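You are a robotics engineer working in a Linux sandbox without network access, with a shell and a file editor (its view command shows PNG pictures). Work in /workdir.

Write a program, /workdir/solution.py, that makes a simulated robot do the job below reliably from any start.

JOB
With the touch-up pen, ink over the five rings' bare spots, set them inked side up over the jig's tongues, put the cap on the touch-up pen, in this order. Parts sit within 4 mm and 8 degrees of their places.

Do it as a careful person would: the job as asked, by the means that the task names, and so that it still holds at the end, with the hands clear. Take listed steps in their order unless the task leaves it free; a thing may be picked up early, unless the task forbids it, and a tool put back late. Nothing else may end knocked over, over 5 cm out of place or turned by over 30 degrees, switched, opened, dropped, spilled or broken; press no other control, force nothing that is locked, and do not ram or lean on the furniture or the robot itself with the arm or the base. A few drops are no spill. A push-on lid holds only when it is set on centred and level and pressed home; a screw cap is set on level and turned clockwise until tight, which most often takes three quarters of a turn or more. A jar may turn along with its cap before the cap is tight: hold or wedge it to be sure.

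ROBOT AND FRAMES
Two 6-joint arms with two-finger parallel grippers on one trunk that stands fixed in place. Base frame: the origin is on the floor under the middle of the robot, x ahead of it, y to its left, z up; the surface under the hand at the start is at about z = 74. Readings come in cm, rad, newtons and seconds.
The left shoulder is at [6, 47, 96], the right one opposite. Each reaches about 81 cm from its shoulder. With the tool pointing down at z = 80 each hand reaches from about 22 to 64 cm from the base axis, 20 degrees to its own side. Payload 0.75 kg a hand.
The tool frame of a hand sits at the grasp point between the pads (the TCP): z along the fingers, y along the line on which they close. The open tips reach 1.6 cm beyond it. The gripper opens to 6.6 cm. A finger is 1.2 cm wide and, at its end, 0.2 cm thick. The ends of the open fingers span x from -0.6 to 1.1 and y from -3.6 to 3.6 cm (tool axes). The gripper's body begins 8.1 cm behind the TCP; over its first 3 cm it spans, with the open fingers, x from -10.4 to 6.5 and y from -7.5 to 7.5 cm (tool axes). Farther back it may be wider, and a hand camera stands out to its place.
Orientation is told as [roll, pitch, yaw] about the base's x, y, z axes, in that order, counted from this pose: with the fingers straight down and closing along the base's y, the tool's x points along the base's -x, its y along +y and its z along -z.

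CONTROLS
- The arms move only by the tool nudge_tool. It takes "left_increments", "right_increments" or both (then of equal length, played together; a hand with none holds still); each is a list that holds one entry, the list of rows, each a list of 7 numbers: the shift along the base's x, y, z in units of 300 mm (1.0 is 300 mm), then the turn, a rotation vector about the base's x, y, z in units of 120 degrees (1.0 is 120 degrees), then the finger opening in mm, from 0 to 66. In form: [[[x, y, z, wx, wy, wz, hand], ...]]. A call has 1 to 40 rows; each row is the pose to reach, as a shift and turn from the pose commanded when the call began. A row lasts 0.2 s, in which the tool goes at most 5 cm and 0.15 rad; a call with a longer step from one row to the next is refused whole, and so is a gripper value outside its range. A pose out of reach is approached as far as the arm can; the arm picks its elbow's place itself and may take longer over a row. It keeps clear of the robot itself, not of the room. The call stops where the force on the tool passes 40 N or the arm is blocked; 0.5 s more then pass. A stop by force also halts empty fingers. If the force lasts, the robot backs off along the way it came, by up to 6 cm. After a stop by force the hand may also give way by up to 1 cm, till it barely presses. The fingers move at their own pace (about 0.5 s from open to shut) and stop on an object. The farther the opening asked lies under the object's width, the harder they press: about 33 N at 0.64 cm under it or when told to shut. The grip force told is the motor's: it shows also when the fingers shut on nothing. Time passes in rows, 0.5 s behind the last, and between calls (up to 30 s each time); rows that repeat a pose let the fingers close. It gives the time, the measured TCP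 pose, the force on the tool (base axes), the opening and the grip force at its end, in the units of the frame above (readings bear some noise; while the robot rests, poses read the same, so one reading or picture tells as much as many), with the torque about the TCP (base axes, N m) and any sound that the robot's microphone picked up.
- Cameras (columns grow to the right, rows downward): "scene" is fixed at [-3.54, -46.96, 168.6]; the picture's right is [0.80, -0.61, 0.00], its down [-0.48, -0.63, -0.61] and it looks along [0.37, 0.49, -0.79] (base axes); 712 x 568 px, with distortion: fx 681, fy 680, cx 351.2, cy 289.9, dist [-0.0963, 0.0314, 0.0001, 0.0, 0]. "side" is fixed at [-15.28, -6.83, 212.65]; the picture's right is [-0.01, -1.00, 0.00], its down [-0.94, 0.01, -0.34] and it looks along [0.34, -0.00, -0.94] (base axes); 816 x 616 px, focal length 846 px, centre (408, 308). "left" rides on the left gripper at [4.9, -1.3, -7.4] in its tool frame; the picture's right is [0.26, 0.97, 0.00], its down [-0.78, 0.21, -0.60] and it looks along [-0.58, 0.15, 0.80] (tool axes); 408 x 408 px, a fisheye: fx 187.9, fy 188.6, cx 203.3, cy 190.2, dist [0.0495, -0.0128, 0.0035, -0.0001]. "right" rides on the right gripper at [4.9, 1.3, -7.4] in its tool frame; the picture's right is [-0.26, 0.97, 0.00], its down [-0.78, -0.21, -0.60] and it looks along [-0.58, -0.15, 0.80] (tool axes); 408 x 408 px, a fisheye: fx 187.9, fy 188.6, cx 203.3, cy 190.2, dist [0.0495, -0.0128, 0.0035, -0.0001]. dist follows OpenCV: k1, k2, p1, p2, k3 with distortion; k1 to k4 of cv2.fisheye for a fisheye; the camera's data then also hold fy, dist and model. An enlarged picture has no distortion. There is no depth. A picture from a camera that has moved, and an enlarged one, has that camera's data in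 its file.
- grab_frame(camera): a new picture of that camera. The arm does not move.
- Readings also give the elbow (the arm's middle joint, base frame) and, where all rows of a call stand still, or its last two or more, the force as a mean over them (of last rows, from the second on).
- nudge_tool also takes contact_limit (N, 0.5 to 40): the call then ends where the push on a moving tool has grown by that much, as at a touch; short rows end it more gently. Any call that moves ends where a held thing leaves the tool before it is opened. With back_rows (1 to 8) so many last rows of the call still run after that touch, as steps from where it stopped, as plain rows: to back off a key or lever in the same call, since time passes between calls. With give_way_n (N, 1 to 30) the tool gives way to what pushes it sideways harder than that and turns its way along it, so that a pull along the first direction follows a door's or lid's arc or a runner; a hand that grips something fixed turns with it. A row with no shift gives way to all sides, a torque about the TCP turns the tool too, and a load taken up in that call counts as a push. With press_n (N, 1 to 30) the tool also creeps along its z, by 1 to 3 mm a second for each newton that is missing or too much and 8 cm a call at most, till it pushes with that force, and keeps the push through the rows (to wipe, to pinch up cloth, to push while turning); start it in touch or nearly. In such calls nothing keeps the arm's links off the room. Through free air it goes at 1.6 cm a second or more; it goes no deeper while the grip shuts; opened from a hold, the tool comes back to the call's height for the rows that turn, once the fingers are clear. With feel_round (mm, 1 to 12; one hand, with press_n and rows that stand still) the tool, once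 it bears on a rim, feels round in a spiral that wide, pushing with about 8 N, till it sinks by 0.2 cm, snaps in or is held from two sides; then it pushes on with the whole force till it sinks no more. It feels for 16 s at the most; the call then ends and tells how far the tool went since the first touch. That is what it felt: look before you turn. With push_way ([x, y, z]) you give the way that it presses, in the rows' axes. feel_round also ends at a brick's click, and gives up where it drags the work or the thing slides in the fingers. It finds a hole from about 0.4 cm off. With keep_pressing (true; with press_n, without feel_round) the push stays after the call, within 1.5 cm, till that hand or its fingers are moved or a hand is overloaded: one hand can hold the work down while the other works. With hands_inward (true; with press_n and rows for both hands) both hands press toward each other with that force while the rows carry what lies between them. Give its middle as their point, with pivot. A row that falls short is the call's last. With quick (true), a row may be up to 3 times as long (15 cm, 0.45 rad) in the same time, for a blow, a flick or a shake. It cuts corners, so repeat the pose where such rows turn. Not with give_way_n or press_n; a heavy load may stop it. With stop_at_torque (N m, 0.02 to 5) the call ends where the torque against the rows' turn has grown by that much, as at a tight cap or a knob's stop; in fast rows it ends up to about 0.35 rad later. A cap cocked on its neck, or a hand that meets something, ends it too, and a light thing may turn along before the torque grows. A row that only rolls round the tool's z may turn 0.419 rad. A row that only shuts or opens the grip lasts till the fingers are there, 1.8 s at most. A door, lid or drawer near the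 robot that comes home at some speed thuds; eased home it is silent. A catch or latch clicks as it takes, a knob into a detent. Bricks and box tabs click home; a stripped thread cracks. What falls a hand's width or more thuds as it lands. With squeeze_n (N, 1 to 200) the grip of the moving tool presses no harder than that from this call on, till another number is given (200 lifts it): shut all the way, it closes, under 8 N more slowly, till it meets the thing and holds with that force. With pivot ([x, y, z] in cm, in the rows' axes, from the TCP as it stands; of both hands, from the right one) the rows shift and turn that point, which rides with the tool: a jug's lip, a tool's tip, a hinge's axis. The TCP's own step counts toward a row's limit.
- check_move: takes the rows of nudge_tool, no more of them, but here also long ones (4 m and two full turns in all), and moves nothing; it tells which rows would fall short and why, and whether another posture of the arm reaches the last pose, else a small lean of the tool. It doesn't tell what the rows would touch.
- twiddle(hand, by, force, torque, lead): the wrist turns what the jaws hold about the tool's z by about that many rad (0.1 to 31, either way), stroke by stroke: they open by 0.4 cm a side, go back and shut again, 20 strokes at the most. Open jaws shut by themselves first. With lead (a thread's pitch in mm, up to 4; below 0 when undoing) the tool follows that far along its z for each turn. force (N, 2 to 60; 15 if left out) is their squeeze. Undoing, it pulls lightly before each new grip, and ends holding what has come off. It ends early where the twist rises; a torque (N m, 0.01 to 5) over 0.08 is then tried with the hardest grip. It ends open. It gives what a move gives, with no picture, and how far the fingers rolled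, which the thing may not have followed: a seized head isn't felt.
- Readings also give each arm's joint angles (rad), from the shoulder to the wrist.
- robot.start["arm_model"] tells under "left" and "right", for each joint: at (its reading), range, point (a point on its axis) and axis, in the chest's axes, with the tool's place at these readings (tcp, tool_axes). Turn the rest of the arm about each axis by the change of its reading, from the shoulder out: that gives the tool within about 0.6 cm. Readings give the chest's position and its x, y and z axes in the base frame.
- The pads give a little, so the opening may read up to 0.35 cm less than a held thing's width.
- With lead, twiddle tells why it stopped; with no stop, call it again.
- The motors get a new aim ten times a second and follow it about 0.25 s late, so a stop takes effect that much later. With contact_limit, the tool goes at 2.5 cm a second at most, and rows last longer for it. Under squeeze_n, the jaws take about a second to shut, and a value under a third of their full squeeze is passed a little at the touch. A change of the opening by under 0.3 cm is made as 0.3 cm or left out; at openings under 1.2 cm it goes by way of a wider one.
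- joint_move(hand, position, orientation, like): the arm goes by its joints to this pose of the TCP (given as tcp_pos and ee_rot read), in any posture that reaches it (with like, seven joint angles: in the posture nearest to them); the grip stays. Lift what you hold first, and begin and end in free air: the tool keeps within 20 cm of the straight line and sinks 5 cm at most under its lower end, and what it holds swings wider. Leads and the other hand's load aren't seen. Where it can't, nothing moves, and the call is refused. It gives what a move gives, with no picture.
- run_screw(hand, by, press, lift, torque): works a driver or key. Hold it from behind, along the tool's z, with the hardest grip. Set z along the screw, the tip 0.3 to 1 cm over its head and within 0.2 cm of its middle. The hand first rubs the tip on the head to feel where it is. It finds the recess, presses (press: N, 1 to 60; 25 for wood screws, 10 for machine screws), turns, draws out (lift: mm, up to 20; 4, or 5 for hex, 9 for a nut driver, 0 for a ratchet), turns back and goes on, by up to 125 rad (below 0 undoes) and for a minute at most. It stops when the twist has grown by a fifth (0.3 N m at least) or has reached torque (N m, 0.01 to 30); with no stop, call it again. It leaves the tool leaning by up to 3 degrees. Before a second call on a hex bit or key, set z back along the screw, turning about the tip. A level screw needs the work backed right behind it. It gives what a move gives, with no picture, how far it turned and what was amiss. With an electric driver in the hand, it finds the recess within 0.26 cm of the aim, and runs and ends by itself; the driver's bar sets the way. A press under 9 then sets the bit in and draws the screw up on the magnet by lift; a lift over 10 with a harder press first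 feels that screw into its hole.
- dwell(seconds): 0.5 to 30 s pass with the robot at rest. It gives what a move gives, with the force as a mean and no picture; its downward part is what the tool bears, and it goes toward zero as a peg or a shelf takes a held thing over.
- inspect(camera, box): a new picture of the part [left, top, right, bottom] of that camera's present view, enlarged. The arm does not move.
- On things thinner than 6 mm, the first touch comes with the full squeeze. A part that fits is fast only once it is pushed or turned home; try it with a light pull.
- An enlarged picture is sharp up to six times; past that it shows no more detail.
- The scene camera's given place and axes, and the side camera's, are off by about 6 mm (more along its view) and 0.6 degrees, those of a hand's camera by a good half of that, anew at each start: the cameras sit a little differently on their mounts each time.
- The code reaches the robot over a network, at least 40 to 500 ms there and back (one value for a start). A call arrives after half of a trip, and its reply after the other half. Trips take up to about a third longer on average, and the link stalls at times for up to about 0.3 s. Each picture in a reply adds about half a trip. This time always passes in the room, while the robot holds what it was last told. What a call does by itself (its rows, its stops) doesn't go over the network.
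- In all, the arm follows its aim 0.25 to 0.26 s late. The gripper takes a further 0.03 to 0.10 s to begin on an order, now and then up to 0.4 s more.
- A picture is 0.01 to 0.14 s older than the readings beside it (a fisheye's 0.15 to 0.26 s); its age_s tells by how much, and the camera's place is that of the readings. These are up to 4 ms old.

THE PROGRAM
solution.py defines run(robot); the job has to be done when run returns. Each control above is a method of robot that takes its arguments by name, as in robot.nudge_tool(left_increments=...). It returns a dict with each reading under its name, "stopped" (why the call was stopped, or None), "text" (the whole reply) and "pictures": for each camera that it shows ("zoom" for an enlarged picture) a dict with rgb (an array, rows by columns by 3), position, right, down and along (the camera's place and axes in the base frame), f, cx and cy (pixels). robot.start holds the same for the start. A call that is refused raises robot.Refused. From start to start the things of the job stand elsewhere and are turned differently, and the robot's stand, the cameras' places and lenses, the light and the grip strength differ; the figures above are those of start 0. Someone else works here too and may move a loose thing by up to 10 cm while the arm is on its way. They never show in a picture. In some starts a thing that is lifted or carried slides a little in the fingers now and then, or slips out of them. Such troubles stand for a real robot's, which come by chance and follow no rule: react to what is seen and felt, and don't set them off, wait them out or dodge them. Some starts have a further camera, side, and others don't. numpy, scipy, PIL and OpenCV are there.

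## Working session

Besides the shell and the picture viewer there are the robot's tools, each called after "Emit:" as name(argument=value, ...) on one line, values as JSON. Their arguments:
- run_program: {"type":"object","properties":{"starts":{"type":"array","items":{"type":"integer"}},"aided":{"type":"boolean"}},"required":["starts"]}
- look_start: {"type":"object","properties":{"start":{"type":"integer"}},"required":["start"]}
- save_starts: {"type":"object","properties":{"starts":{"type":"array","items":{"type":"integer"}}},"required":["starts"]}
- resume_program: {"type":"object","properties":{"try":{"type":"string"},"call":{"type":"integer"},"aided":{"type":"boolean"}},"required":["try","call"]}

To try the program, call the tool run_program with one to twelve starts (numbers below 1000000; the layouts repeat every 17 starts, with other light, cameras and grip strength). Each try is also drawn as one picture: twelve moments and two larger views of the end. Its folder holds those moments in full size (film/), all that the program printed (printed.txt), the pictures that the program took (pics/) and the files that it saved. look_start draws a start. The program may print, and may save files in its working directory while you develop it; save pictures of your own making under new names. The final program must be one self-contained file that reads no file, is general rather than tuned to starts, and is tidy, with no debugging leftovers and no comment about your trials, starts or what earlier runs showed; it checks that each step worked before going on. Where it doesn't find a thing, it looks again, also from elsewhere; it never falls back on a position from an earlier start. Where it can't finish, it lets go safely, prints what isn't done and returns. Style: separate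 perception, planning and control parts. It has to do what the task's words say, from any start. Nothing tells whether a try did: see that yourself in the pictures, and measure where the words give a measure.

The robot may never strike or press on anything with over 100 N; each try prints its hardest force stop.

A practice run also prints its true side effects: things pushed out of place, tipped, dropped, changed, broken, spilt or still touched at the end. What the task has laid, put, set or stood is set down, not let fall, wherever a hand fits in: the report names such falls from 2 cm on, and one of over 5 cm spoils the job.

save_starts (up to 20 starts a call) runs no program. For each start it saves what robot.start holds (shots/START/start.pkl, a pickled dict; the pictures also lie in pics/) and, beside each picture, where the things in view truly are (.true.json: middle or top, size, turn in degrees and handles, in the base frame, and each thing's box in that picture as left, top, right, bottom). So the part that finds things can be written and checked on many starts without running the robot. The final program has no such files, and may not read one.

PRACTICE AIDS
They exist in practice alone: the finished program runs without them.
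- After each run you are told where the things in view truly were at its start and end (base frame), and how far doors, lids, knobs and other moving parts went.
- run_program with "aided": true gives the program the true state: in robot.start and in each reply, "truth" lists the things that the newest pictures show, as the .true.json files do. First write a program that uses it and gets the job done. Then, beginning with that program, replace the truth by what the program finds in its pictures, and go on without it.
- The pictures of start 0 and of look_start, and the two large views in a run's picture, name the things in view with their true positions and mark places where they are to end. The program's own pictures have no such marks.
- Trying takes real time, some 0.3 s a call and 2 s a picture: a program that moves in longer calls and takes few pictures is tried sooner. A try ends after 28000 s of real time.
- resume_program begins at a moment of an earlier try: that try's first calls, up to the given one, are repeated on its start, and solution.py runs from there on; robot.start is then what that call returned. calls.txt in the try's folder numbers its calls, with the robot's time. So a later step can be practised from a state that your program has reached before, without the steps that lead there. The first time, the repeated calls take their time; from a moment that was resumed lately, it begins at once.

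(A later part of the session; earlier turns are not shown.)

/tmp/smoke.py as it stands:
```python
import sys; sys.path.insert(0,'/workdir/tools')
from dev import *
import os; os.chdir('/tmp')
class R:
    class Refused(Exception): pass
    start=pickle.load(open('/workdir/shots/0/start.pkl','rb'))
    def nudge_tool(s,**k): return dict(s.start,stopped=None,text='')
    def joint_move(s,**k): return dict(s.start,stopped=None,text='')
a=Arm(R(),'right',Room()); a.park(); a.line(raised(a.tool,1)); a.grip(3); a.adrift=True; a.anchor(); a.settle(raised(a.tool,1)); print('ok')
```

```bash
cd /workdir; cat src/c_planning.py
```

```text
from b_perception import *  # DEV


# ======================================================================================
# Planning
# ======================================================================================

@dataclass(eq=False)
class Part:
    """What is known of one ring. It counts as inked or seated when a later look has confirmed the first.

    A perched ring lies neither on the table nor on its seat; an awkward one is out of the pen's reach.
    """
    pose: np.ndarray
    spot: np.ndarray = None
    tongue: int = None
    lost: bool = False
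    perched: bool = False
    staged: bool = False
    awkward: bool = False
    clean_looks: int = 0
    seated_looks: int = 0
    pokes: int = 0
    troubles: int = 0
    failed_grips: list = field(default_factory=list)

    @property
    def inked(self):
        return self.clean_looks >= 2

    @property
    def seated(self):
        return self.seated_looks >= 2

    def found_as(self, part):
        """Take over what a new look shows; bare metal where the spot was has to be inked again."""
        self.pose, self.perched, self.failed_grips = part.pose, part.perched, []
        self.lost, self.staged, self.seated_looks = False, False, 0
        if part.spot is not None and (self.spot is None or np.linalg.norm(part.spot - self.spot) < 0.5):
            self.spot, self.clean_looks = part.spot, 0


@dataclass(eq=False)
class Room:
    """What is known of the things on the table.

    A pen that stands in the holder has a foot, its nib's place in the holder's frame; one that
    lies on the table has a place.
    """
    jig: np.ndarray = None
    holder: np.ndarray = None
    pen_foot: np.ndarray = field(default_factory=Holder.HOLE.copy)
    pen_place: np.ndarray = None
    rings: list = field(default_factory=list)

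    # The table's front edge and left end, in the frame of the jig that is screwed onto it.
    FRONT_EDGE, LEFT_END = -28.6, 50.0

    def seat(self, tongue):
        return self.jig @ pose(Jig.TONGUES[tongue] + Jig.REST * UP)

    def tongues_in(self, ring):
        """The hull of the tongue, if any, that stands in the hole of a ring with this pose."""
        seats = map(self.seat, range(len(Jig.TONGUES)))
        return [apply(seat, Jig.TONGUE) for seat in seats if distance(seat, ring) < 1]

    def on_jig(self, place):
        return (np.abs(apply(inverse(self.jig), place[:3, 3])[:2]) < Jig.HALF).all()

    def open_table(self, place):
        """Whether a loose thing can lie there, and not just seem to in a picture of what stands behind."""
        x, y, _ = apply(inverse(self.jig), place[:3, 3])
        depth = 18 if abs(y) > Jig.HALF[1] else 9
        return not self.on_jig(place) and -56 < y < self.LEFT_END and self.FRONT_EDGE < x < depth

    def boxes(self):
        """Obstacles as (name, frame, low corner, high corner)."""
        base = np.eye(4)
        boxes = [("table", base, (0, -200, 0), (200, 200, TABLE)),
                 ("platform", base, (-30, -66, 0), (17.5, 66, 84))]
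        if self.holder is None:
            boxes.append(("unseen", base, (0, -200, 0), (200, 200, TABLE + Pen.LENGTH + 2)))
        else:
            boxes += [("holder", self.holder, *block) for block in Holder.BLOCKS]
            boxes.append(("holder", self.holder, Holder.SOCKET - (1, 1, 0), Holder.SOCKET + (1, 1, 4.2)))
            if self.pen_foot is not None:
                boxes.append(("pen", self.holder, self.pen_foot - (1.4, 1.4, 0), self.pen_foot + (1.4, 1.4, 14.5)))
        if self.pen_place is not None:
            boxes.append(("pen", self.pen_place, (-0.9, -0.9, 0), (0.9, 0.9, Pen.LENGTH)))
        if self.jig is None:
            return boxes + [("behind", base, (56, -200, 0), (200, 200, 102))]
        row = np.array([1.0, Jig.TONGUES[0, 1] + Jig.SHOULDER[1], Jig.TOP[2]])
        boxes += [("jig", self.jig, (*-Jig.HALF, 0), (*Jig.HALF, Jig.HEIGHT)),
                  ("row", self.jig, row * (-1, -1, 0), row),
                  *[("tongue", self.jig, foot - size * (1, 1, 0), foot + size)
                    for foot in Jig.TONGUES for size in (Jig.POSTS, np.maximum(Jig.SHOULDER, Jig.TOP))],
                  ("behind", self.jig @ pose((5.5, 0, 0), rot_y(0.34)), (0, -26, 0), (20, 35, 29)),
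                  ("behind", self.jig, (14, -200, 0), (200, 200, 9)),
                  ("behind", self.jig, (-60, self.LEFT_END + 4, 0), (200, 200, 18)),
                  ("drop", self.jig, (-200, -200, -200), (self.FRONT_EDGE, 200, 200))]
        return boxes + [(ring, ring.pose, Ring.CORNERS[0], Ring.CORNERS[-1]) for ring in self.rings]


def body_points():
    """Points on the surfaces of the gripper's rail, slides, core and two camera brackets."""
    points = []
    for low, high in (((-2.4, -7.6, -11.2), (2.4, 7.6, -7.6)), ((-2.4, -6.4, -7.6), (3.2, 6.4, -6.2)),
                      ((-4.0, -3.8, -20.0), (4.0, 3.8, -8.0)), ((-11.3, -2.5, -15.0), (-4.0, 2.5, -8.4)),
                      ((4.0, -2.8, -10.0), (6.5, 2.8, -7.0))):
        lines = [np.linspace(a, b, int((b - a) / 2.6) + 2) for a, b in zip(low, high)]
        grid = np.stack(np.meshgrid(*lines, indexing="ij"), -1)
        shell = np.ones(grid.shape[:3], bool)
        shell[1:-1, 1:-1, 1:-1] = False
        points.append(grid[shell])
    return np.concatenate(points)


def finger_points(opening):
    slices = np.stack([finger_corners(opening, side).reshape(3, 4, 3) for side in (-1, 1)], 1)
    return np.concatenate([np.linspace(slices[0], slices[1], 6), slices[2:]]).reshape(-1, 3)


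def ring_points(grip):
    return apply(grip, [(x, y, 0) for x in (-1.6, 0.15, 1.9) for y in (-2.7, -0.9, 0.9, 2.7)])


def pen_points(grip):
    return apply(grip, [(x, y, z) for x, y in box_corners((-0.5, -0.5), (0.5, 0.5)) for z in range(-1, 15, 2)])


def pen_pose(point, grip, heading, lean=0.0):
    """The tool pose that has the nib's end at a point and the pen leaning so far from upright."""
    axes = tool_axes(heading, Pen.lean(grip) + lean)
    return pose(point - axes @ grip[:3, 3], axes)


def lying_grip(lean, slide):
    """A grip on a pen that lies on the table, with the fingertips just down on the table."""
    tips = [(x, 0, Fingers.REACH) for x in (Fingers.BACK, Fingers.FRONT)]
    return Pen.in_fingers(lean, slide, apply(inverse(Pen.in_fingers(lean, slide)), tips)[:, 0].max() - Pen.RADIUS)


def ring_grips():
    """Ways to hold a ring, as (cost, the ring's pose in the tool frame, the opening to come in with).

    A ring's ends taper. Fingertips that slant up toward its long bar take it where it is widest,
    since their very edges would squeeze it out.
    """
    grips = []
    for quarter, degrees in itertools.product(range(4), (-12, 0, 15, 28, 38, 47)):
        axes = tool_axes(quarter * np.pi / 2, np.radians(degrees))
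        bite = Fingers.TIPS + (np.clip(degrees / 20, -1, 1) * 0.45, 0, 0)
        lowest = min((axes @ (x, 0, Fingers.REACH))[2] for x in (Fingers.BACK, Fingers.FRONT))
        at, cost = (0.165, 0) if quarter % 2 else (0.1, 0.3)
        if quarter % 2 == 0 and (1 - quarter) * degrees < 0:
            at, cost = min(Ring.THICK / 2 / np.tan(np.radians(abs(degrees))), 0.8) - 1.2, 0.8
        position = np.r_[(at, 0) - (axes @ bite)[:2], -lowest]
        cost += ((degrees - 5) / 32)**2
        grips.append((cost, inverse(pose(position, axes)), 52.0 if quarter % 2 else 66.0))
    return grips


HEADINGS = np.radians(np.arange(-180, 180, 12))


class Planner:
    """Chooses tool poses and ways between them for one arm."""

    BODY = body_points()
    GRIPS = ring_grips()

    def __init__(self, room, model):
        self.room, self.model = room, model

    def strain(self, tool):
        """How awkward a pose is for the arm; infinite if it can't be held safely."""
        q = self.model.solve(tool)
        if q is None:
            return np.inf
        low, high = self.model.chain.limits.T
        if np.any((q < low + 0.04) | (q > high - (0.04, 0.015, 0.04, 0.04, 0.04, 0.04))) or q[2] < 0.42 or q[4] < 0.25 or abs(q[3]) > 1.9:
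            return np.inf
        terms = np.array([max(q[1] - high[1] + 0.16, 0) / 0.08, max(0.85 - q[2], q[2] - 2.3, 0) / 0.3,
                          q[3] / 2, max(0.6 - q[4], 0) / 0.25, q[5] / 3])
        return terms @ terms

    def gauge(self, opening, load=None, touching=()):
        """A function that tells each obstacle's spare distance from the arm at given angles.

        Fingers and load may touch what is named in touching. Only the load has to keep from the
        drop before the table. The robot's own platform counts where the motors read it, since
        the robot keeps clear of it by their readings.
        """
        boxes = [box for box in self.room.boxes() if not (box[0] == "pen" and "pen" in touching)]
        names = [box[0] for box in boxes]
        frames, low, high = (np.array([box[k] for box in boxes], float) for k in (1, 2, 3))
        load = np.zeros((0, 3)) if load is None else load
        fine = np.r_[load, finger_points(opening / 10)]
        hand = np.r_[fine, self.BODY]
        pads = np.tile(np.r_[[0.25] * len(fine), [0.9] * len(self.BODY), [5.0] * 9], (len(boxes), 1))
        pads[[name in touching for name in names], :len(fine)] = -np.inf
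        pads[[name == "drop" for name in names], len(load):] = -np.inf
        platform = names.index("platform")

        def spare(q):
            elbow, wrist, tool = self.model.chain.links(q + self.model.values[:6])
            frames[platform] = pose(self.model.values[6:9], rot_z(self.model.values[0]))
            points = np.r_[apply(tool, hand), np.linspace(elbow, wrist, 9)] + self.model.values[6:9]
            local = (points - frames[:, None, :3, 3]) @ frames[:, :3, :3]
            out = np.maximum(low[:, None] - local, local - high[:, None])
            return (np.linalg.norm(np.maximum(out, 0), axis=2) + np.minimum(out.max(2), 0) - pads).min(1)

        return spare, np.array([name == "behind" for name in names])

    def crowding(self, tool, gauge):
        """Cost of being near things; what stands behind the jig is only roughly known."""
        spare, rough = gauge
        room = spare(self.model.solve(tool))
        if room[~rough].min() < 0:
            return np.inf
        return 0.6 * np.maximum(1.2 - room[~rough], 0).max() + 0.8 * np.maximum(1 - room[rough], 0).max()

    def choose(self, options, opening, load=None, touching=()):
        """Of the options (cost, tool poses that must all be possible), the best and its whole cost."""
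        gauge = self.gauge(opening, load, touching)
        rough = [cost + max(self.strain(tool) for tool in tools) for cost, tools in options]
        best, choice = np.inf, None
        for k in np.argsort(rough):
            if rough[k] >= best:
                break
            cost = rough[k] + max(self.crowding(tool, gauge) for tool in options[k][1])
            if cost < best:
                best, choice = cost, options[k][1]
        return best, choice

    def lifted(self, tool, height):
        """Joint angles for the tool at no less than a height, drawn in if the reach asks for it."""
        inward = unit((self.model.chain.shoulder - tool[:3, 3]) * (1, 1, 0))
        for step in range(8):
            q = self.model.solve(shifted(raised(tool, max(height - tool[2, 3], 0)), step * inward))
            if q is not None and q[2] > 0.4 and abs(q[3]) < 2.0:
                return q
        return None

    def headroom(self, tool, load):
        """How far the tool has to rise for its fingers and load to be over what stands near."""
        room, top = self.room, Jig.TOP[2]
        if room.holder is None or room.pen_foot is not None and distance(tool, room.holder @ pose(room.pen_foot)) < 5:
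            top = Pen.LENGTH + 2
        elif distance(tool, room.holder) < 9:
            top = Holder.HIGH
        lowest = apply(tool, finger_points(6.6) if load is None else np.r_[finger_points(6.6), load])[:, 2].min()
        return max(TABLE + top + 1 - lowest, 0)

    def route(self, start, goal, opening, load=None):
        """Joint waypoints to the goal: the lowest way that keeps clear, or else the clearest."""
        spare, _ = self.gauge(opening, load)
        needed = np.minimum(np.minimum(spare(start), spare(goal)) - 0.3, 2.2)
        tools = [self.model.tool(q) for q in (start, goal)]
        top = max(tool[2, 3] for tool in tools)
        ways = [[goal]]
        for height in top + np.array([0, 3, 6, 10, 15, 20, 26]):
            ends = [self.lifted(tool, height) for tool in tools]
            if height < 115 and all(q is not None for q in ends):
                middle = self.model.tool(np.mean(ends, axis=0))
                inward = unit((self.model.chain.shoulder - middle[:3, 3]) * (1, 1, 0))
                bend = self.lifted(shifted(middle, 8 * inward), height)
                ways += [[*ends, goal]] + ([] if bend is None else [[ends[0], bend, ends[1], goal]])
        best, choice = -np.inf, None
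        for way in ways:
            samples = [q for a, b in zip([start] + way, way)
                       for q in np.linspace(a, b, int(np.abs((b - a) * LEVERS).max() / 1.5) + 2)]
            margin = min((spare(q) - needed).min() for q in samples)
            if margin >= 0:
                return way
            if margin > best:
                best, choice = margin, way
        return choice if best > -1.5 else None

    def overlook(self, target, heading, tilt, back, height):
        """The possible tool pose nearest to one whose camera stands so far back and above a target."""
        axes = tool_axes(heading, tilt)
        eye = target + rot_z(heading) @ (-back, 0, height)
        inward = unit((self.model.chain.shoulder - eye) * (1, 1, 0))
        options = [(0.3 * abs(step) + 0.3 * rise, [pose(eye + step * inward + rise * UP - axes @ self.model.mount[:3, 3], axes)])
                   for step in np.arange(-4, 22, 2) for rise in (0, 3, 6, 10)]
        _, tools = self.choose(options, 66.0)
        return tools and tools[0]

    def viewpoint(self, target, away, opening, load=None, slant=0.0):
        """Cost and tool pose for looking at a point from about that far and that slant from above."""
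        ahead = -0.1 if load is None else 0.2
        options = []
        for yaw, tilt, far in itertools.product(HEADINGS, np.radians([0, 15, 30, 45]), away * np.array([1, 1.3, 1.7])):
            axes = tool_axes(yaw, tilt)
            local = self.model.mount[:3, 3] + far * np.array([np.sin(ahead), 0, np.cos(ahead)])
            cost = ((tilt - ahead - slant) / 0.5)**2 + 2 * (far / away - 1)
            options.append((cost, [pose(target - axes @ local, axes)]))
        cost, tools = self.choose(options, opening, load)
        return cost, tools and tools[0]

    def nib_on(self, ring, grip):
        """Cost and tool pose that stand the pen, held with this grip, on a ring's place."""
        options = []
        for yaw, lean in itertools.product(HEADINGS, np.radians([0, 4])):
            tool = pen_pose(ring[:3, 3] + Ring.THICK * UP, grip, yaw, lean)
            options.append(((lean / 0.06)**2, [tool, raised(tool, 3.0), shifted(tool, rot_z(yaw) @ (2.5, 0, 2))]))
        cost, tools = self.choose(options, 12.0, pen_points(grip), ("table", *self.room.rings))
        return cost, tools and tools[0]

    def inking_cost(self, ring):
        """Cost of inking a ring at a place, even if the pen sits a little otherwise in the fingers."""
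        return max(self.nib_on(ring, Pen.in_fingers(INK_LEAN + side * 0.06, PEN_SLIDE - side * 0.4))[0] for side in (-1, 1))

    def pen_heading(self, grip, feet, liked=None):
        """Cost and heading, from the holder's, with which the pen can go in and out at these feet."""
        options, holder = [], self.room.holder
        for yaw in HEADINGS if liked is None else liked + HEADINGS:
            tools = [pen_pose(apply(holder, foot), grip, yaw_of(holder) + yaw) for foot in feet]
            cost = 0 if liked is None else (wrap(yaw - liked) / 0.2)**2
            options.append((cost, tools + [raised(tool, 8.5) for tool in tools] + [tools[0] @ pose((0, 0, -8))]))
        cost, tools = self.choose(options, 44.0, None, ("pen",))
        return cost, tools and wrap(np.arctan2(-tools[0][0, 1], tools[0][1, 1]) - yaw_of(holder))

    def pen_at(self, place, grip, held=False):
        """Cost of having a lying pen at a place with this grip; a held one has to fit there, too."""
        tool = place @ inverse(grip)
        return self.choose([(0, [tool, raised(tool, 3.0)])], 30.0, pen_points(grip) if held else None, ("table", "pen"))[0]

    def ring_at(self, place, grip, opening, touching, leans=(0,)):
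        """Cost and tool pose that have a ring, held with this grip, at a place."""
        options = []
        axis = unit(np.cross(UP, self.model.chain.shoulder - place[:3, 3]))
        for lean in np.radians(leans):
            tool = nudged(place, np.r_[0, 0, 0, lean * axis]) @ inverse(grip)
            options.append(((lean / 0.08)**2, [tool, raised(tool, 3.0)]))
        cost, tools = self.choose(options, opening, None, touching)
        return cost, tools and tools[0]

    def ring_costs(self, place, touching, leans=(0,)):
        """The cost of each grip on a ring at a place; the fingers should close along a level line."""
        return np.array([cost / 2 + ((place @ inverse(grip))[2, 1] / 0.3)**2
                         + self.ring_at(place, grip, opening, touching, leans)[0] for cost, grip, opening in self.GRIPS])

    def taking_costs(self, ring):
        """The cost of each grip for taking a ring up; one that has failed on it costs more."""
        shunned = 2.0 * np.bincount(np.array(ring.failed_grips, int), minlength=len(self.GRIPS))
        if ring.perched:
            return shunned + self.ring_costs(raised(ring.pose, 0.35), ("row", ring))
        return shunned + self.ring_costs(ring.pose, ("table", ring))

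    def tips_on(self, point, pull):
        """Cost and tool pose that have the shut fingertips on a point beside a tongue, with room for a pull."""
        options = []
        for yaw, tilt in itertools.product(HEADINGS, np.radians([0, 15, 30, 45])):
            tool = pose(point, tool_axes(yaw, tilt)) @ pose(-Fingers.TIPS)
            options.append(((tilt / 0.5)**2, [shifted(tool, k * pull / 4) for k in range(5)] + [raised(tool, 4.5)]))
        cost, tools = self.choose(options, 0.0, None, ("row", *self.room.rings))
        return cost, tools and tools[0]


def stroke_over(points, outward):
    """The two ends of a pen stroke along a bare patch; it runs outward, where the nib lightens."""
    middle = points.mean(0)
    along = np.r_[np.linalg.eigh(np.cov(points[:, :2].T))[1][:, 1], 0]
    along *= np.sign(along @ outward) or 1
    reach = (points - middle) @ along
    return middle + along * min(reach.min() + 0.12, 0), middle + along * max(reach.max() - 0.06, 0.04)


def tamping_point(ring):
    """The highest point along a ring's top that keeps clear of the ink, in its frame."""
    points = np.c_[Ring.OUTLINE * (0.87, 0.92), np.full(len(Ring.OUTLINE), Ring.THICK)]
    points = points[np.linalg.norm(points - ring.spot, axis=1) > 0.9]
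    return points[apply(ring.pose, points)[:, 2].argmax()]


def free_places(room, ring):
    """Level poses on the open table before the jig, with a cost for being near other things."""
    places = []
    for x, y in itertools.product(np.linspace(-8.5, room.FRONT_EDGE + 4.4, 6), range(-45, 46, 3)):
        place = room.jig @ pose((x, y, 0))
        gap = min([distance(place, other.pose) for other in room.rings if other is not ring and not other.seated_looks]
                  + [distance(place, room.holder) - 4.5])
        if place[0, 3] > 25 and abs(place[1, 3]) < 33 and gap > 6.8:
            cost = 0.3 * max(10 - gap, 0) + 0.25 * max(30 - place[0, 3], 0)
            places += [(cost, place @ pose(axes=rot_z(k * np.pi / 4))) for k in range(8)]
    return places


def pen_places(room, near, slope=0.0):
    """Poses for laying the pen down, nearest first."""
    places = [Pen.lying(x - 7 * np.cos(yaw), y - 7 * np.sin(yaw), yaw, slope)
              for x in room.jig[0, 3] + np.arange(-20, 4, 4) for y in range(-42, 10, 4) for yaw in np.radians(np.arange(0, 360, 30))]
    return sorted(places, key=lambda place: distance(place, near))


def plan_rescue(room, planner):
    """How to take up the lying pen: a grip, and a better place to lay it in, or None if it can go home."""
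    def best(grips, place, held, count=1):
        costs = [(cost + planner.pen_at(place, grip, held), cost, grip) for cost, grip in grips]
        return sorted(costs, key=lambda entry: entry[0])[:count]

    homing, others = [], []
    for degrees, slide in itertools.product((56, 63, 70), (8.4, 7.5, 9.3)):
        grip = lying_grip(np.radians(degrees), slide)
        homing.append((planner.pen_heading(grip, [Holder.HOLE + UP])[0] + (degrees - 56) / 7 + abs(slide - 8.4), grip))
    for flip, degrees, slide in itertools.product((0, np.pi), (56, 66, 78, 90, 105, 120, 135), (5.5, 7, 8.4, 10, 11.5)):
        others.append((abs(degrees - 95) / 30 + abs(slide - 7.5) / 3, pose(axes=rot_z(flip)) @ lying_grip(np.radians(degrees), slide)))
    (cost, _, grip), = best(homing, room.pen_place, False)
    plans = [(cost, grip, None)]
    carrying = [(cost, grip) for cost, _, grip in best(others, room.pen_place, False, 4) if cost < np.inf]
    for place in pen_places(room, room.pen_place) if carrying and cost > 2 * DETOUR else ():
        (onward, _, _), = best(homing[:4:3], place, True)
        if onward < DETOUR + min(cost for cost, _ in homing):
            (cost, _, grip), = best(carrying, place, True)
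            plans += [(cost + onward + 2 * DETOUR, grip, place)] * int(cost < np.inf)
        if len(plans) > 20:
            break
    cost, grip, place = min(plans, key=lambda plan: plan[0])
    return (grip, place) if cost < np.inf else None


def plan_carry(room, planners, ring, pen_planner=None):
    """The next carry of a ring, as (planner, grip number, place or None for its tongue).

    Without pen_planner a ring on the table goes straight to its tongue if one grip suits both places;
    else it goes to a place from which it can. With pen_planner that place is one that the pen reaches.
    """
    here = [p.taking_costs(ring) for p in planners]
    seat = [p.ring_costs(room.seat(ring.tongue), JIG_PARTS, SEAT_LEANS) for p in planners]
    plans = []
    if pen_planner is None and not ring.perched:
        plans = [(a[k] + b[k], p, k, None) for p, a, b in zip(planners, here, seat) for k in range(len(a))]

    def cheapest(costs, place):
        """Rough best (cost, planner, grip number) for handling the ring at a place as well."""
        return min(((c[k] + p.strain(place @ inverse(p.GRIPS[k][1])), p, k) for p, c in zip(planners, costs)
                    for k in np.argsort(c)[:5] if c[k] < np.inf), key=lambda e: e[0], default=(np.inf, None, None))

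    if min((plan[0] for plan in plans), default=np.inf) > DETOUR:
        rough = []
        for crowded, place in free_places(room, ring):
            first, second = cheapest(here, place), cheapest(seat, place)
            onward = second[0]
            if pen_planner:
                stretch = np.linalg.norm((place[:3, 3] - pen_planner.model.chain.shoulder)[:2])
                onward = min(onward, DETOUR + 4) / 2 + max(stretch - 56, 0) / 2
            rough.append((crowded + first[0] + onward + distance(place, ring.pose) / 60, first, second, place))
        rough = sorted((entry for entry in rough if entry[0] < np.inf), key=lambda entry: entry[0])
        for cost, (_, planner, k), (_, next_planner, next_k), place in rough:
            cost += planner.ring_at(place, *planner.GRIPS[k][1:], ("table", ring))[0]
            if pen_planner:
                cost += 3 * pen_planner.inking_cost(place)
            else:
                cost += next_planner.ring_at(place, *planner.GRIPS[next_k][1:], ("table", ring))[0]
            if cost < np.inf:
                plans.append((cost + DETOUR, planner, k, place))
            if sum(plan[3] is not None for plan in plans) >= 12:
                break
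    best = min(plans, key=lambda plan: plan[0], default=(np.inf,))
    return best[1:] if best[0] < np.inf else None


JIG_PARTS = ("jig", "row", "tongue")
SEAT_LEANS = (0, 3, 6, 9, 12)
DETOUR = 4.0
INK_LEAN, PEN_SLIDE = np.radians(30), 8.4
PEN_GRIP = Pen.in_fingers(INK_LEAN, PEN_SLIDE)
```

```bash
cd /workdir; cat src/d_control.py; cat /tmp/d4.py
```

```text
from c_planning import *  # DEV


# ======================================================================================
# Control
# ======================================================================================

def note(*a): open('notes.txt','a').write(' '.join(str(x) for x in a)+'\n')  # DEV
MOVES=[]  # DEV
class Trouble(Exception):
    """A step did not work."""


class Arm:
    """One arm: friction-compensated moves, the gripper and the hand camera."""

    OPEN = 66.0
    COUNT = 0.0015
    PECKS = np.array([rot_z(2.4 * k) @ (0.075 * np.sqrt(k), 0, 0) for k in range(6)])

    def __init__(self, robot, hand, room):
        start = robot.start
        self.robot, self.hand = robot, hand
        self.chain = Chain(start["arm_model"][hand], np.array(start["chest position"], float))
        self.heard = ""
        self.note(start)
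        self.lens = start["pictures"][hand]
        self.model = Calibration(self.chain, inverse(self.read_pose) @ given_camera(self.lens))
        self.commanded, self.aim = self.read_pose, self.q
        self.heading = np.zeros(6)
        self.lag_error = np.zeros(6)
        self.opening = self.OPEN
        self.planner = Planner(room, self.model)
        self.side = 1 if hand == "left" else -1
        self.load = None
        self.parked = self.calibrated = False
        self.adrift = True

    def note(self, reply):
        def get(name):
            return np.array(reply[f"{self.hand}_{name}"], float)

        self.reply = reply  # DEV
        self.readings = get("joint angles")
        self.q, self.pictured = self.chain.angles(self.readings), None
        self.width = float(get("gripper_width"))
        self.force = get("wrist_force")
        self.heard += str(reply.get("heard", ""))
        axes = Rotation.from_euler("xyz", get("ee_rot")).as_matrix() @ tool_axes(0, 0)
        self.read_pose = pose(get("tcp_pos"), axes)

    def note_creep(self, picture):
        """Follow the joints' creep from picture to picture; these tell a pose but no angles."""
        now = self.chain.solve(given_camera(picture) @ inverse(self.model.given_mount))
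        if now is not None and self.pictured is not None:
            self.q = self.q + wrap(now - self.pictured)
        self.pictured = now

    @property
    def tool(self):
        return self.model.tool(self.q)

    def lag(self, q, heading):
        """Reading minus command of each joint after a move in the given directions."""
        wrist = self.chain.links(q)[1]
        stretch = np.linalg.norm((wrist - self.chain.shoulder)[:2]) / 60
        rising = np.array([-2.5, 7 * stretch - 1, -2, -3, -4.5, -3.5])
        falling = np.array([2.5, 15 + 35 * stretch, 13, 3, 5.5, 3.5])
        return (rising + falling + heading * (rising - falling)) / 2000 + self.lag_error

    def send(self, aims):
        """Play joint aims as rows; raises Trouble if the arm is stopped on the way."""
        poses, last, self.parked = [], self.aim, False
        for aim in aims:
            step = difference(self.chain.forward(aim), self.chain.forward(last))
            count = int(max(np.linalg.norm(step[:3]) / 4.4, np.linalg.norm(step[3:]) / 0.13)) + 1
            poses += [self.chain.forward(q) for q in np.linspace(last, aim, count + 1)[1:]]
            last = aim
        while poses:
            steps = [difference(p, self.commanded) for p in poses[:40]]
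            steps = list(itertools.takewhile(lambda s: np.linalg.norm(s[3:]) < 1.4, steps))
            rows = [[*(s[:3] / 30).tolist(), *(s[3:] / np.radians(120)).tolist(), self.opening]
                    for s in steps]
            try:
                reply = self.robot.nudge_tool(**{f"{self.hand}_increments": [rows]})
            except self.robot.Refused as refusal:
                self.aim = self.chain.solve(self.commanded)
                raise Trouble(f"a move of the {self.hand} arm was refused: {refusal}") from None
            self.note(reply)
            if np.linalg.norm(self.force)>22: note('  FORCE',self.hand,self.force,reply['time_s'],np.round(self.q,2),self.tool[:3,3],len(rows))  # DEV
            if reply["stopped"]:
                self.commanded, self.aim, self.heading, self.adrift = self.read_pose, self.q, np.zeros(6), True
                raise Trouble(f"the {self.hand} arm was stopped: {reply['stopped']}")
            if "out of reach" in reply["text"]:
                note('  SHORT',[l for l in reply['text'].split('\n') if 'out of reach' in l],len(rows),self.q,np.round(last,2))  # DEV
                self.aim, self.heading, self.adrift = self.q - self.lag(self.q, 0), np.zeros(6), True
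                self.commanded = self.chain.forward(self.aim)
                raise Trouble(f"the {self.hand} arm fell short of a pose")
            self.commanded, poses = poses[len(rows) - 1], poses[len(rows):]
        self.aim = last

    def anchor(self):
        """Tell the robot the commanded pose outright; at the start and after a stop it is only guessed."""
        if self.adrift:
            angles = Rotation.from_matrix(self.commanded[:3, :3] @ tool_axes(0, 0).T).as_euler("xyz")
            with contextlib.suppress(self.robot.Refused):
                self.note(self.robot.joint_move(hand=self.hand, position=self.commanded[:3, 3].tolist(),
                                                orientation=angles.tolist(), like=self.readings.tolist()))
                self.adrift, self.heading, self.lag_error = False, np.zeros(6), np.zeros(6)
                note('  anchored',self.q-self.aim)  # DEV

    def follow(self, path, hold=0):
        """Move so that the joints read the path's angles, one entry a row."""
        aims, start = [], self.q
        anchor, heading = self.q, self.heading
        lag = np.where(heading == 0, self.lag(self.q, 0), self.q - self.aim)
        for q in path:
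            moving = np.abs(q - anchor) > 0.8 * self.COUNT
            turned = moving & (np.sign(q - anchor) != heading)
            heading = np.where(moving, np.sign(q - anchor), heading)
            expected, trust = self.lag(q, heading), 0.005 * ~turned * (np.abs(q - start) < 0.06)
            lag = np.where(moving, np.clip(lag, expected - trust, expected + trust), lag)
            anchor = np.where(moving, q, anchor)
            aim = q - lag
            aim[2] = max(aim[2], self.chain.bend + 0.08)
            aims.append(aim)
        was=dict(hand=self.hand,q0=self.q,aim0=self.aim,h0=self.heading,err=self.lag_error.copy(),path=np.array(path),aims=np.array(aims),who=[f.name for f in __import__('traceback').extract_stack()][-5:-1])  # DEV
        self.send(aims + aims[-1:] * hold)
        MOVES.append(dict(was,q1=self.q,h1=heading,miss=self.tool[:3,3]-self.model.tool(path[-1])[:3,3],force=self.force,t=self.reply['time_s']))  # DEV
        self.heading = heading
        moved = (self.q - start) * heading > 1.5 * self.COUNT
        stuck = (path[-1] - self.q) * heading > self.COUNT
        error = np.clip(self.q - self.aim - self.lag(self.q, heading), -0.015, 0.015)
        self.lag_error += 0.5 * error * (moved | stuck)

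    def angles_for(self, tool):
        q = self.model.solve(tool)
        if q is None:
            raise Trouble(f"a pose is out of the {self.hand} arm's reach")
        return q

    def glide(self, waypoints, pace=3.0, hold=0):
        """Move by joints through the waypoints, easing in and out; pace is in cm a row."""
        points = np.array([self.q] + list(waypoints))
        lengths = np.abs(np.diff(points, axis=0) * LEVERS).max(1) + 1e-6
        marks = np.r_[0, np.cumsum(lengths)]
        count = int(np.ceil(marks[-1] / pace))
        speed = np.minimum(np.minimum(np.arange(count + 2), np.arange(count + 2)[::-1]) + 1, 3)
        gone = np.cumsum(speed) / speed.sum() * marks[-1]
        self.follow(np.stack([np.interp(gone, marks, column) for column in points.T], 1), hold)

    def line(self, tool, pace=1.5):
        """Move the tool in a straight line."""
        now = self.tool
        step = difference(tool, now)
        count = int(np.linalg.norm(step[:3])) + 1
        self.glide([self.angles_for(nudged(now, step * k / count)) for k in range(1, count + 1)], pace)

    def travel(self, tool):
        """Go to a pose by a way that keeps clear of everything known."""
        way = None if tool is None else self.planner.route(self.q, self.angles_for(tool), 10 * self.width, self.load)
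        if way is None:
            raise Trouble(f"the {self.hand} arm has no clear way")
        self.glide(way, hold=1)

    def rise(self):
        """Go up till the fingers and their load are clear, and inward if the reach asks for it."""
        height = self.planner.headroom(self.tool, self.load)
        q = self.planner.lifted(self.tool, self.tool[2, 3] + height)
        if height > 0.2 and q is not None:
            self.line(self.model.tool(q), 0.9)

    def park(self):
        if not self.parked:
            ahead = 29 if self.load is None else self.planner.room.jig[0, 3] + Room.FRONT_EDGE + 10
            self.travel(pose((ahead, 52 * self.side, 104), tool_axes(0.2 * self.side, 0)))
            self.parked = True

    def inch(self, point, shift, twist=0.0, upright=False):
        """Move a point of the tool frame by a few mm, and turn the tool a little about the vertical.

        The elbow rests, unless the tool is to sink without tilting, and the shoulder rises only if
        the shift does: their dead bands are wide. A joint that turns round crosses most of its
        dead band at once.
        """
        here = self.tool @ pose(point)
        slopes = np.stack([difference(self.model.tool(self.q + 1e-4 * e) @ pose(point), here) for e in np.eye(6)], 1) / 1e-4
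        sinking = np.linalg.solve(slopes, np.eye(6)[2] * shift[2]) if upright else np.zeros(6)
        for ease, axes in (([0.5, 1, 0, 1, 1, 0], 3), ([0.5, 0, 0, 1, 1, 0], 2)):
            step = sinking + ease * (np.linalg.pinv(slopes[:axes] * ease) @ (shift - slopes[:3] @ sinking)[:axes])
            if step[1] >= 0 or shift[2] > 0:
                break
        if twist:
            step[5] = (twist - slopes[5] @ step) / slopes[5, 5]
        step /= max(1, np.abs(step).max() / 0.04)
        heading = np.where(np.abs(step) > 0.3 * self.COUNT, np.sign(step), self.heading)
        band = self.lag(self.q, -1) - self.lag(self.q, 1)
        self.send([self.aim + step + 0.35 * band * (heading - self.heading)])
        self.heading = heading

    def settle(self, tool, tolerance=0.06, point=(0, 0, 0), height=0.15, twist=0.02, tries=14):
        """Correct until a point of the tool frame is where the given tool pose puts it."""
        for _ in range(tries):
            miss = apply(tool, point) - apply(self.tool, point)
            askew = difference(tool, self.tool)[3:]
            miss[2] *= abs(miss[2]) > height
            if np.linalg.norm(miss) > 0.6 or np.linalg.norm(askew) > 0.04:
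                goal = self.angles_for(tool)
                self.follow([np.where(np.abs(goal - self.q) > 2 * self.COUNT, goal, self.q)])
            elif np.linalg.norm(miss) > tolerance or abs(askew[2]) > twist:
                self.inch(point, 0.7 * miss, 0.7 * askew[2] * (abs(askew[2]) > twist / 2))
            else:
                return True
        return False

    def lower(self, point, goal, firm, step=0.12, upright=False):
        """Lower a point of the tool frame toward a goal, steering it; True if firm newtons hold it up first.

        The force is counted from what the joints' friction reads while the tool sinks freely.
        """
        t0=self.tool  # DEV
        free = [self.force[2] if self.heading[1] > 0 else self.force[2] + 5]
        for _ in range(60):
            before = apply(self.tool, point)
            miss = goal - before
            if miss[2] > -0.03:
                return False
            depth = np.clip(-miss[2], 0.06, step)
            self.inch(point, np.r_[0.6 * miss[:2] * (np.linalg.norm(miss[:2]) > 0.04), -depth], upright=upright)
            push = self.force[2] - max(np.median(free[-7:]), 1.0)
            note('      low',np.round(10*(apply(self.tool,point)-goal),1),self.force[2],np.round(np.degrees(difference(self.tool,t0)[3:]),1))  # DEV
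            if before[2] - apply(self.tool, point)[2] > 0.6 * depth and push < 2 * firm:
                free.append(self.force[2])
            elif push > firm:
                break
        return True

    def ease(self):
        """Take the push off what the tool bears on, without lifting it."""
        self.inch(Fingers.TIPS, 0.05 * UP)

    def pinch(self, tool, width):
        """Set the fingertips on the table as the given pose has them, and shut them on something so wide."""
        tips, opening = apply(tool, Fingers.TIPS), self.opening
        self.settle(raised(tool, 0.7), 0.12, Fingers.TIPS, 0.3, 0.04)
        self.lower(Fingers.TIPS, tips - 0.4 * UP, 2.0)
        note('  pinch',np.round(10*(apply(self.tool,Fingers.TIPS)-tips),1),self.force)  # DEV
        if apply(self.tool, Fingers.TIPS)[2] > tips[2] + 0.35:
            raise Trouble("the fingers did not get down to the table")
        self.ease()
        note('  eased',np.round(10*(apply(self.tool,Fingers.TIPS)-tips),1),self.force)  # DEV
        self.grip(0, 5)
        if abs(self.width - width) > 0.55:
            self.grip(opening)
            raise Trouble("the fingers did not get hold")

    def insert(self, tool, point, slack):
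        """Sink a point of the tool frame to within slack of where the given tool pose puts it.

        Where an edge holds it up, it rubs, or else lifts and tries again a little aside. False if
        none of that helps.
        """
        for aside in self.PECKS:
            goal = apply(tool, point) + aside
            if aside.any():
                self.line(raised(shifted(tool, aside), apply(self.tool, point)[2] - goal[2] + 0.6))
            for rubs in range(3):
                self.lower(point, goal - min(slack, 0.3) * UP, 3.0, 0.14, True)
                note('  peck',np.round(10*(apply(self.tool,point)-apply(tool,point)),1),self.force)  # DEV
                if apply(self.tool, point)[2] < goal[2] + slack:
                    return True
                if rubs == 2 or not self.rub(point, goal):
                    break
        return False

    def rub(self, point, middle):
        """Slide a point of the tool frame, which bears on an edge, across a middle and back; True once it gives."""
        start, push = apply(self.tool, point), self.force[2]
        outward = unit(-self.tool[:3, 0] * (1, 1, 0))
        for side in np.array([-1, 1]) * (np.sign((start - middle) @ outward) or 1):
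            for _ in range(4):
                miss = (middle + 0.2 * side * outward - apply(self.tool, point)) * (1, 1, 0)
                if side * (miss @ outward) < 0.05:
                    break
                self.inch(point, miss * min(0.7, 0.15 / np.linalg.norm(miss)))
                note('    rub',np.round(10*(apply(self.tool,point)-middle),1),self.force)  # DEV
                if self.force[2] < push / 2 or apply(self.tool, point)[2] < start[2] - 0.15:
                    return True
        return False

    def press(self, force):
        """Push straight down until something snaps in or the force is read; then ease off.

        It steers against the joints' give.
        """
        goal, rest = self.tool, self.aim
        for _ in range(30):
            snapped = "snap" in self.heard
            step = 0.8 * difference(goal, self.tool)
            step[2] = -0.12
            self.send([self.aim + self.angles_for(nudged(self.tool, step)) - self.q] * 3)
            note('   press',np.round(10*difference(self.tool,goal)*[1,1,1,5.7,5.7,5.7],1),self.force,self.heard)  # DEV
            if snapped or self.force[2] > force:
                break
        self.send(np.linspace(self.aim, rest, 6)[1:])

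    def grip(self, opening, rows=3):
        self.opening = float(np.clip(opening, 0, self.OPEN))
        self.send([self.aim] * rows)

    def view_of(self, picture):
        return View(picture, self.q, self.tool, self.model.mount, self.width)

    def look(self, points=None, margin=6):
        """A new picture: the whole view, or one enlarged round the given points."""
        if points is None:
            reply = self.robot.grab_frame(camera=self.hand)
            picture = reply["pictures"][self.hand]
        else:
            pixels = self.view_of(self.lens).project(points)
            size = self.lens["rgb"].shape[0]
            half = np.clip(np.ptp(pixels, axis=0).max() / 2 + margin, 30, size / 2 - 1)
            middle = np.clip((pixels.min(0) + pixels.max(0)) / 2, half, size - half)
            box = [int(round(v)) for v in (*(middle - half), *(middle + half))]
            reply = self.robot.inspect(camera=self.hand, box=box)
            picture = reply["pictures"]["zoom"]
        self.note_creep(picture)
        self.last_truth = reply.get("truth")  # DEV
        return self.view_of(picture)
import sys,glob,re; sys.path.insert(0,'tools')
from dev import *
job=jobat('054_start5',365); room=job.room
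for ring in room.rings:
    print(ring.tongue,ring.perched,apply(inverse(room.jig),ring.pose[:3,3]),ring.pose[:3,2])
    if ring.perched:
        print([a.planner.taking_costs(ring).min() for a in job.arms])
        h=max(ring.pose[2,3]-.7,TABLE+1.1)
        print([a.planner.tips_on(np.r_[ring.pose[:2,3],h],-4*room.jig[:3,0])[0] for a in job.arms])
```

```bash
cd /workdir; sed -i 's/raised(ring.pose, 0.35), ("row", ring)/raised(ring.pose, 0.6), ("row", ring)/' src/c_planning.py; python /tmp/d4.py; cat tools/run.txt; cat tools/brief.sh; cat tools/show.py
```

```text
4 True [ -1.05 -12.75   1.6 ] [-0.52  0.52  0.68]
[np.float64(inf), np.float64(inf)]
[np.float64(1.0555876032138483), inf]
2 True [ 3.52 -4.68  0.46] [0. 0. 1.]
[np.float64(2.708970216976611), np.float64(inf)]
[np.float64(3.176720039028263), inf]
3 True [-0.6  -5.56  2.14] [-0.66  0.24  0.72]
[np.float64(3.6870520238748354), np.float64(5.5682768757616286)]
[inf, inf]
1 True [ 0.22 10.79  1.92] [0.11 0.53 0.84]
[np.float64(inf), np.float64(inf)]
[np.float64(1.0004447164948544), inf]
0 True [ 0.2  15.21  1.72] [0.02 0.   1.  ]
[np.float64(0.8088862379085686), np.float64(inf)]
[inf, inf]
048_start5
#!/bin/bash
# brief.sh RUN [from-pattern]
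sed -n "/${2:-STEP}/,\$p" /workdir/runs/$1/notes.txt | grep -vE '^\s+(low|pen |press|touch|lying|eased|holder)|^ring' | cut -c1-170
import sys; sys.path.insert(0,'/workdir/tools')
from dev import *
L=load(sys.argv[1])['log'][int(sys.argv[2]):][:int(sys.argv[3])]
mont([draw(e['view'],scale=300/e['view'].rgb.shape[0],gamma=.8,text=e['tag'][-28:]) for e in L],'/tmp/m.png',4)
```

Emit:
resume_program(try="048_start5", call=63, aided=true)

```text
start 5: the program ran to its end; ended at 957 s after 593 calls; force stops 0; side effects: none; picture: runs/055_start5/film.png
truly, at the start (base frame, cm): touch-up pen middle [34.0, -22.4, 81.7], turned -74.0 degrees; drying jig middle [48.4, 14.0, 75.5], turned -90.0 degrees; coated ring middle [35.8, 33.3, 74.2], turned 127.0 degrees; coated ring middle [28.6, 17.0, 74.2], turned 176.0 degrees; coated ring middle [33.2, -8.5, 74.2], turned -12.0 degrees; coated ring middle [30.0, 6.5, 74.2], turned 142.0 degrees; coated ring middle [55.3, -13.9, 74.2], turned -147.0 degrees; pen holder middle [33.2, -19.2, 77.3], turned -74.0 degrees; pen cap middle [32.4, -16.4, 76.5], turned -74.0 degrees; ring bundle middle [44.6, -54.0, 76.1], turned -75.0 degrees; lot basket middle [74.6, -28.0, 77.5], turned -86.0 degrees; drying leaflet middle [73.5, 10.0, 87.3], turned -100.0 degrees
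truly, at the end (base frame, cm): touch-up pen middle [34.0, -22.4, 81.7], turned -74.0 degrees; drying jig middle [48.4, 14.0, 75.5], turned -90.0 degrees; coated ring middle [27.5, -4.0, 74.2], turned 90.0 degrees; coated ring middle [27.6, 5.3, 74.2], turned 0.0 degrees; coated ring middle [40.1, -7.2, 74.2], turned -134.0 degrees; coated ring middle [33.8, 1.8, 74.2], turned -134.0 degrees; coated ring middle [48.6, -1.2, 76.0], turned 89.0 degrees; pen cap middle [32.4, -16.4, 76.5], turned -74.0 degrees; pen holder middle [33.2, -19.2, 77.3], turned -74.0 degrees; ring bundle middle [44.6, -54.0, 76.1], turned -75.0 degrees; tray left inner wall middle [42.6, -66.7, 74.1], turned to 0.0 degrees (shut 90.0, open 0.0); tray left front ear middle [33.5, -72.2, 74.1], turned to 0.0 degrees (shut 90.0, open 0.0); drying leaflet middle [73.5, 10.0, 87.3], turned -100.0 degrees; tray left wall top middle [42.6, -69.5, 74.1], turned to 0.0 degrees (shut 90.0, open 0.0); tray left outer wall middle [42.6, -72.3, 74.1], turned to 0.0 degrees (shut 90.0, open 0.0); lot basket middle [74.6, -28.0, 77.5], turned -86.0 degrees
truly, parts that move: tray left inner wall turns from 90 (shut) to 0 (open) degrees: 0 at the start, 0 to 0 on the way, 0 at the end; tray left front ear turns from 90 (shut) to 0 (open) degrees: 0 at the start, 0 to 0 on the way, 0 at the end; tray left wall top turns from 90 (shut) to 0 (open) degrees: 0 at the start, 0 to 0 on the way, 0 at the end; tray left outer wall turns from 90 (shut) to 0 (open) degrees: 0 at the start, 0 to 0 on the way, 0 at the end; tray left back ear turns from 90 (shut) to 0 (open) degrees: 0 at the start, 0 to 0 on the way, 0 at the end
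```

```bash
cd /workdir; grep -E 'STEP|TROUBLE|DROP|MENDED|sits|perched|plan' runs/055_start5/notes.txt | cut -c1-170
```

```text
  plan 4 right 9 None
DROP 0 [ -2.74 -10.6    0.8 ] 180 4
STEP find_ring_again 4 t 184.3 look 4 call 25
  sits 0.22 17 [ 0.1 -1.  -0.6  0.2  1.5 -0.7]
  perched [(0.96, np.float64(1.16), 1)]
  perched [(0.98, np.float64(1.26), 1)]
STEP take_down 4 t 197.4 look 8 call 33
STEP find_ring_again 4 t 230.4 look 9 call 52
  perched [(1.0, np.float64(1.38), 9)]
  perched [(1.0, np.float64(1.32), 9)]
STEP take_down 4 t 238.4 look 12 call 58
  plan 4 left 13 [40.21  7.29]
STEP deliver t 258.3 look 15 call 77
MENDED True
  plan 2 left 21 None
DROP 1 [-3.97 -1.22  0.8 ] 0 21
STEP find_ring_again 2 t 306.8 look 21 call 113
  sits 0.27 21 [-1.1 -0.5 -0.3  2.  -0.9  0.8]
  perched [(0.96, np.float64(1.06), 0)]
STEP take_down 2 t 317.7 look 24 call 119
  plan 2 left 2 [40.03 -4.71]
STEP deliver t 338.4 look 27 call 136
MENDED True
  plan 3 left 2 None
TROUBLE a ring is not where it was
STEP find_ring_again 3 t 363.6 look 30 call 155
  perched [(1.0, np.float64(0.42), 0)]
MENDED True
  plan 1 left 7 None
DROP 3 [-0.65 10.93  2.2 ] 33 36
STEP find_ring_again 1 t 403.5 look 36 call 181
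  sits 0.23 18 [ 0.1 -0.1 -0.1 -3.7  3.7  1.9]
  perched [(0.96, np.float64(3.84), 32)]
STEP take_down 1 t 417.6 look 39 call 188
  plan 1 left 18 [27.6   4.47]
STEP deliver t 438.7 look 42 call 207
MENDED True
  plan 0 left 7 None
DROP 4 [-0.97 18.62  2.2 ] 33 48
STEP find_ring_again 0 t 483.2 look 48 call 240
  sits 0.18 14 [ 0.7  0.3 -0.4 -1.1  1.3  1.9]
  perched [(0.98, np.float64(3.81), 32)]
STEP take_down 0 t 496.8 look 51 call 247
  plan 0 left 19 [27.47 -4.53]
STEP deliver t 522.5 look 54 call 270
MENDED True
  plan 4 right 3 None
DROP 5 [  0.02 -14.36   2.  ] 180 60
STEP find_ring_again 4 t 576.1 look 60 call 303
  sits 1.00 78 [ 1.   1.3  1.6  0.2  0.7 -0.7]
MENDED True
  plan 2 left 2 None
DROP 6 [-0.08 -0.56  2.2 ] 33 65
STEP find_ring_again 2 t 610.5 look 65 call 322
  sits 0.28 22 [ -1.3  -1.4   5.4 -12.4   1.5   0.3]
  perched [(0.87, np.float64(3.68), 33)]
STEP take_down 2 t 619.8 look 68 call 328
  plan 2 left 21 [40.03 -4.71]
STEP deliver t 646.1 look 71 call 352
MENDED True
  plan 3 left 7 None
DROP 7 [ 0.01 -6.76  2.  ] 0 77
STEP find_ring_again 3 t 692.9 look 77 call 385
  sits 1.00 78 [ 0.7 -0.8 -1.2 -0.5  1.1 -0.2]
STEP take_down 3 t 700.3 look 78 call 388
  plan 3 left 2 [33.84  1.38]
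STEP deliver t 726.8 look 81 call 414
MENDED True
  plan 1 left 19 None
DROP 8 [-0.32  8.43  2.  ] 0 87
STEP find_ring_again 1 t 767.0 look 87 call 447
  sits 1.00 78 [-0.  -0.  -1.2 -0.5  1.4  0.1]
STEP take_down 1 t 770.3 look 88 call 449
  plan 1 left 13 [27.6   4.47]
STEP deliver t 792.7 look 91 call 468
MENDED True
  plan 0 left 19 None
DROP 9 [-0.35 17.23  2.2 ] 33 97
STEP find_ring_again 0 t 833.4 look 97 call 499
  sits 0.24 19 [ -0.6   2.6   4.1  -2.4 -17.6   1. ]
  perched [(0.88, np.float64(3.84), 32)]
STEP take_down 0 t 844.5 look 100 call 505
  plan 0 left 8 [27.47 -4.53]
STEP deliver t 873.4 look 103 call 528
MENDED True
  plan 2 left 20 None
DROP 11 [-0.2   0.83  2.  ] 0 109
STEP find_ring_again 2 t 917.1 look 109 call 558
  sits 1.00 78 [-0.3 -0.5 -1.1 -0.6  1.3 -0.2]
STEP take_down 2 t 920.8 look 110 call 560
  plan 2 left 3 [39.98 -7.71]
STEP deliver t 941.8 look 113 call 580
MENDED True
```

```bash
cd /workdir; cp tools/exp.py tools/exp_drop.py; printf 'from dev import *\nimport e_job\nrun=runner(e_job.run)\n' > tools/exp.py; python /tmp/smoke.py
```

```text
ok
```

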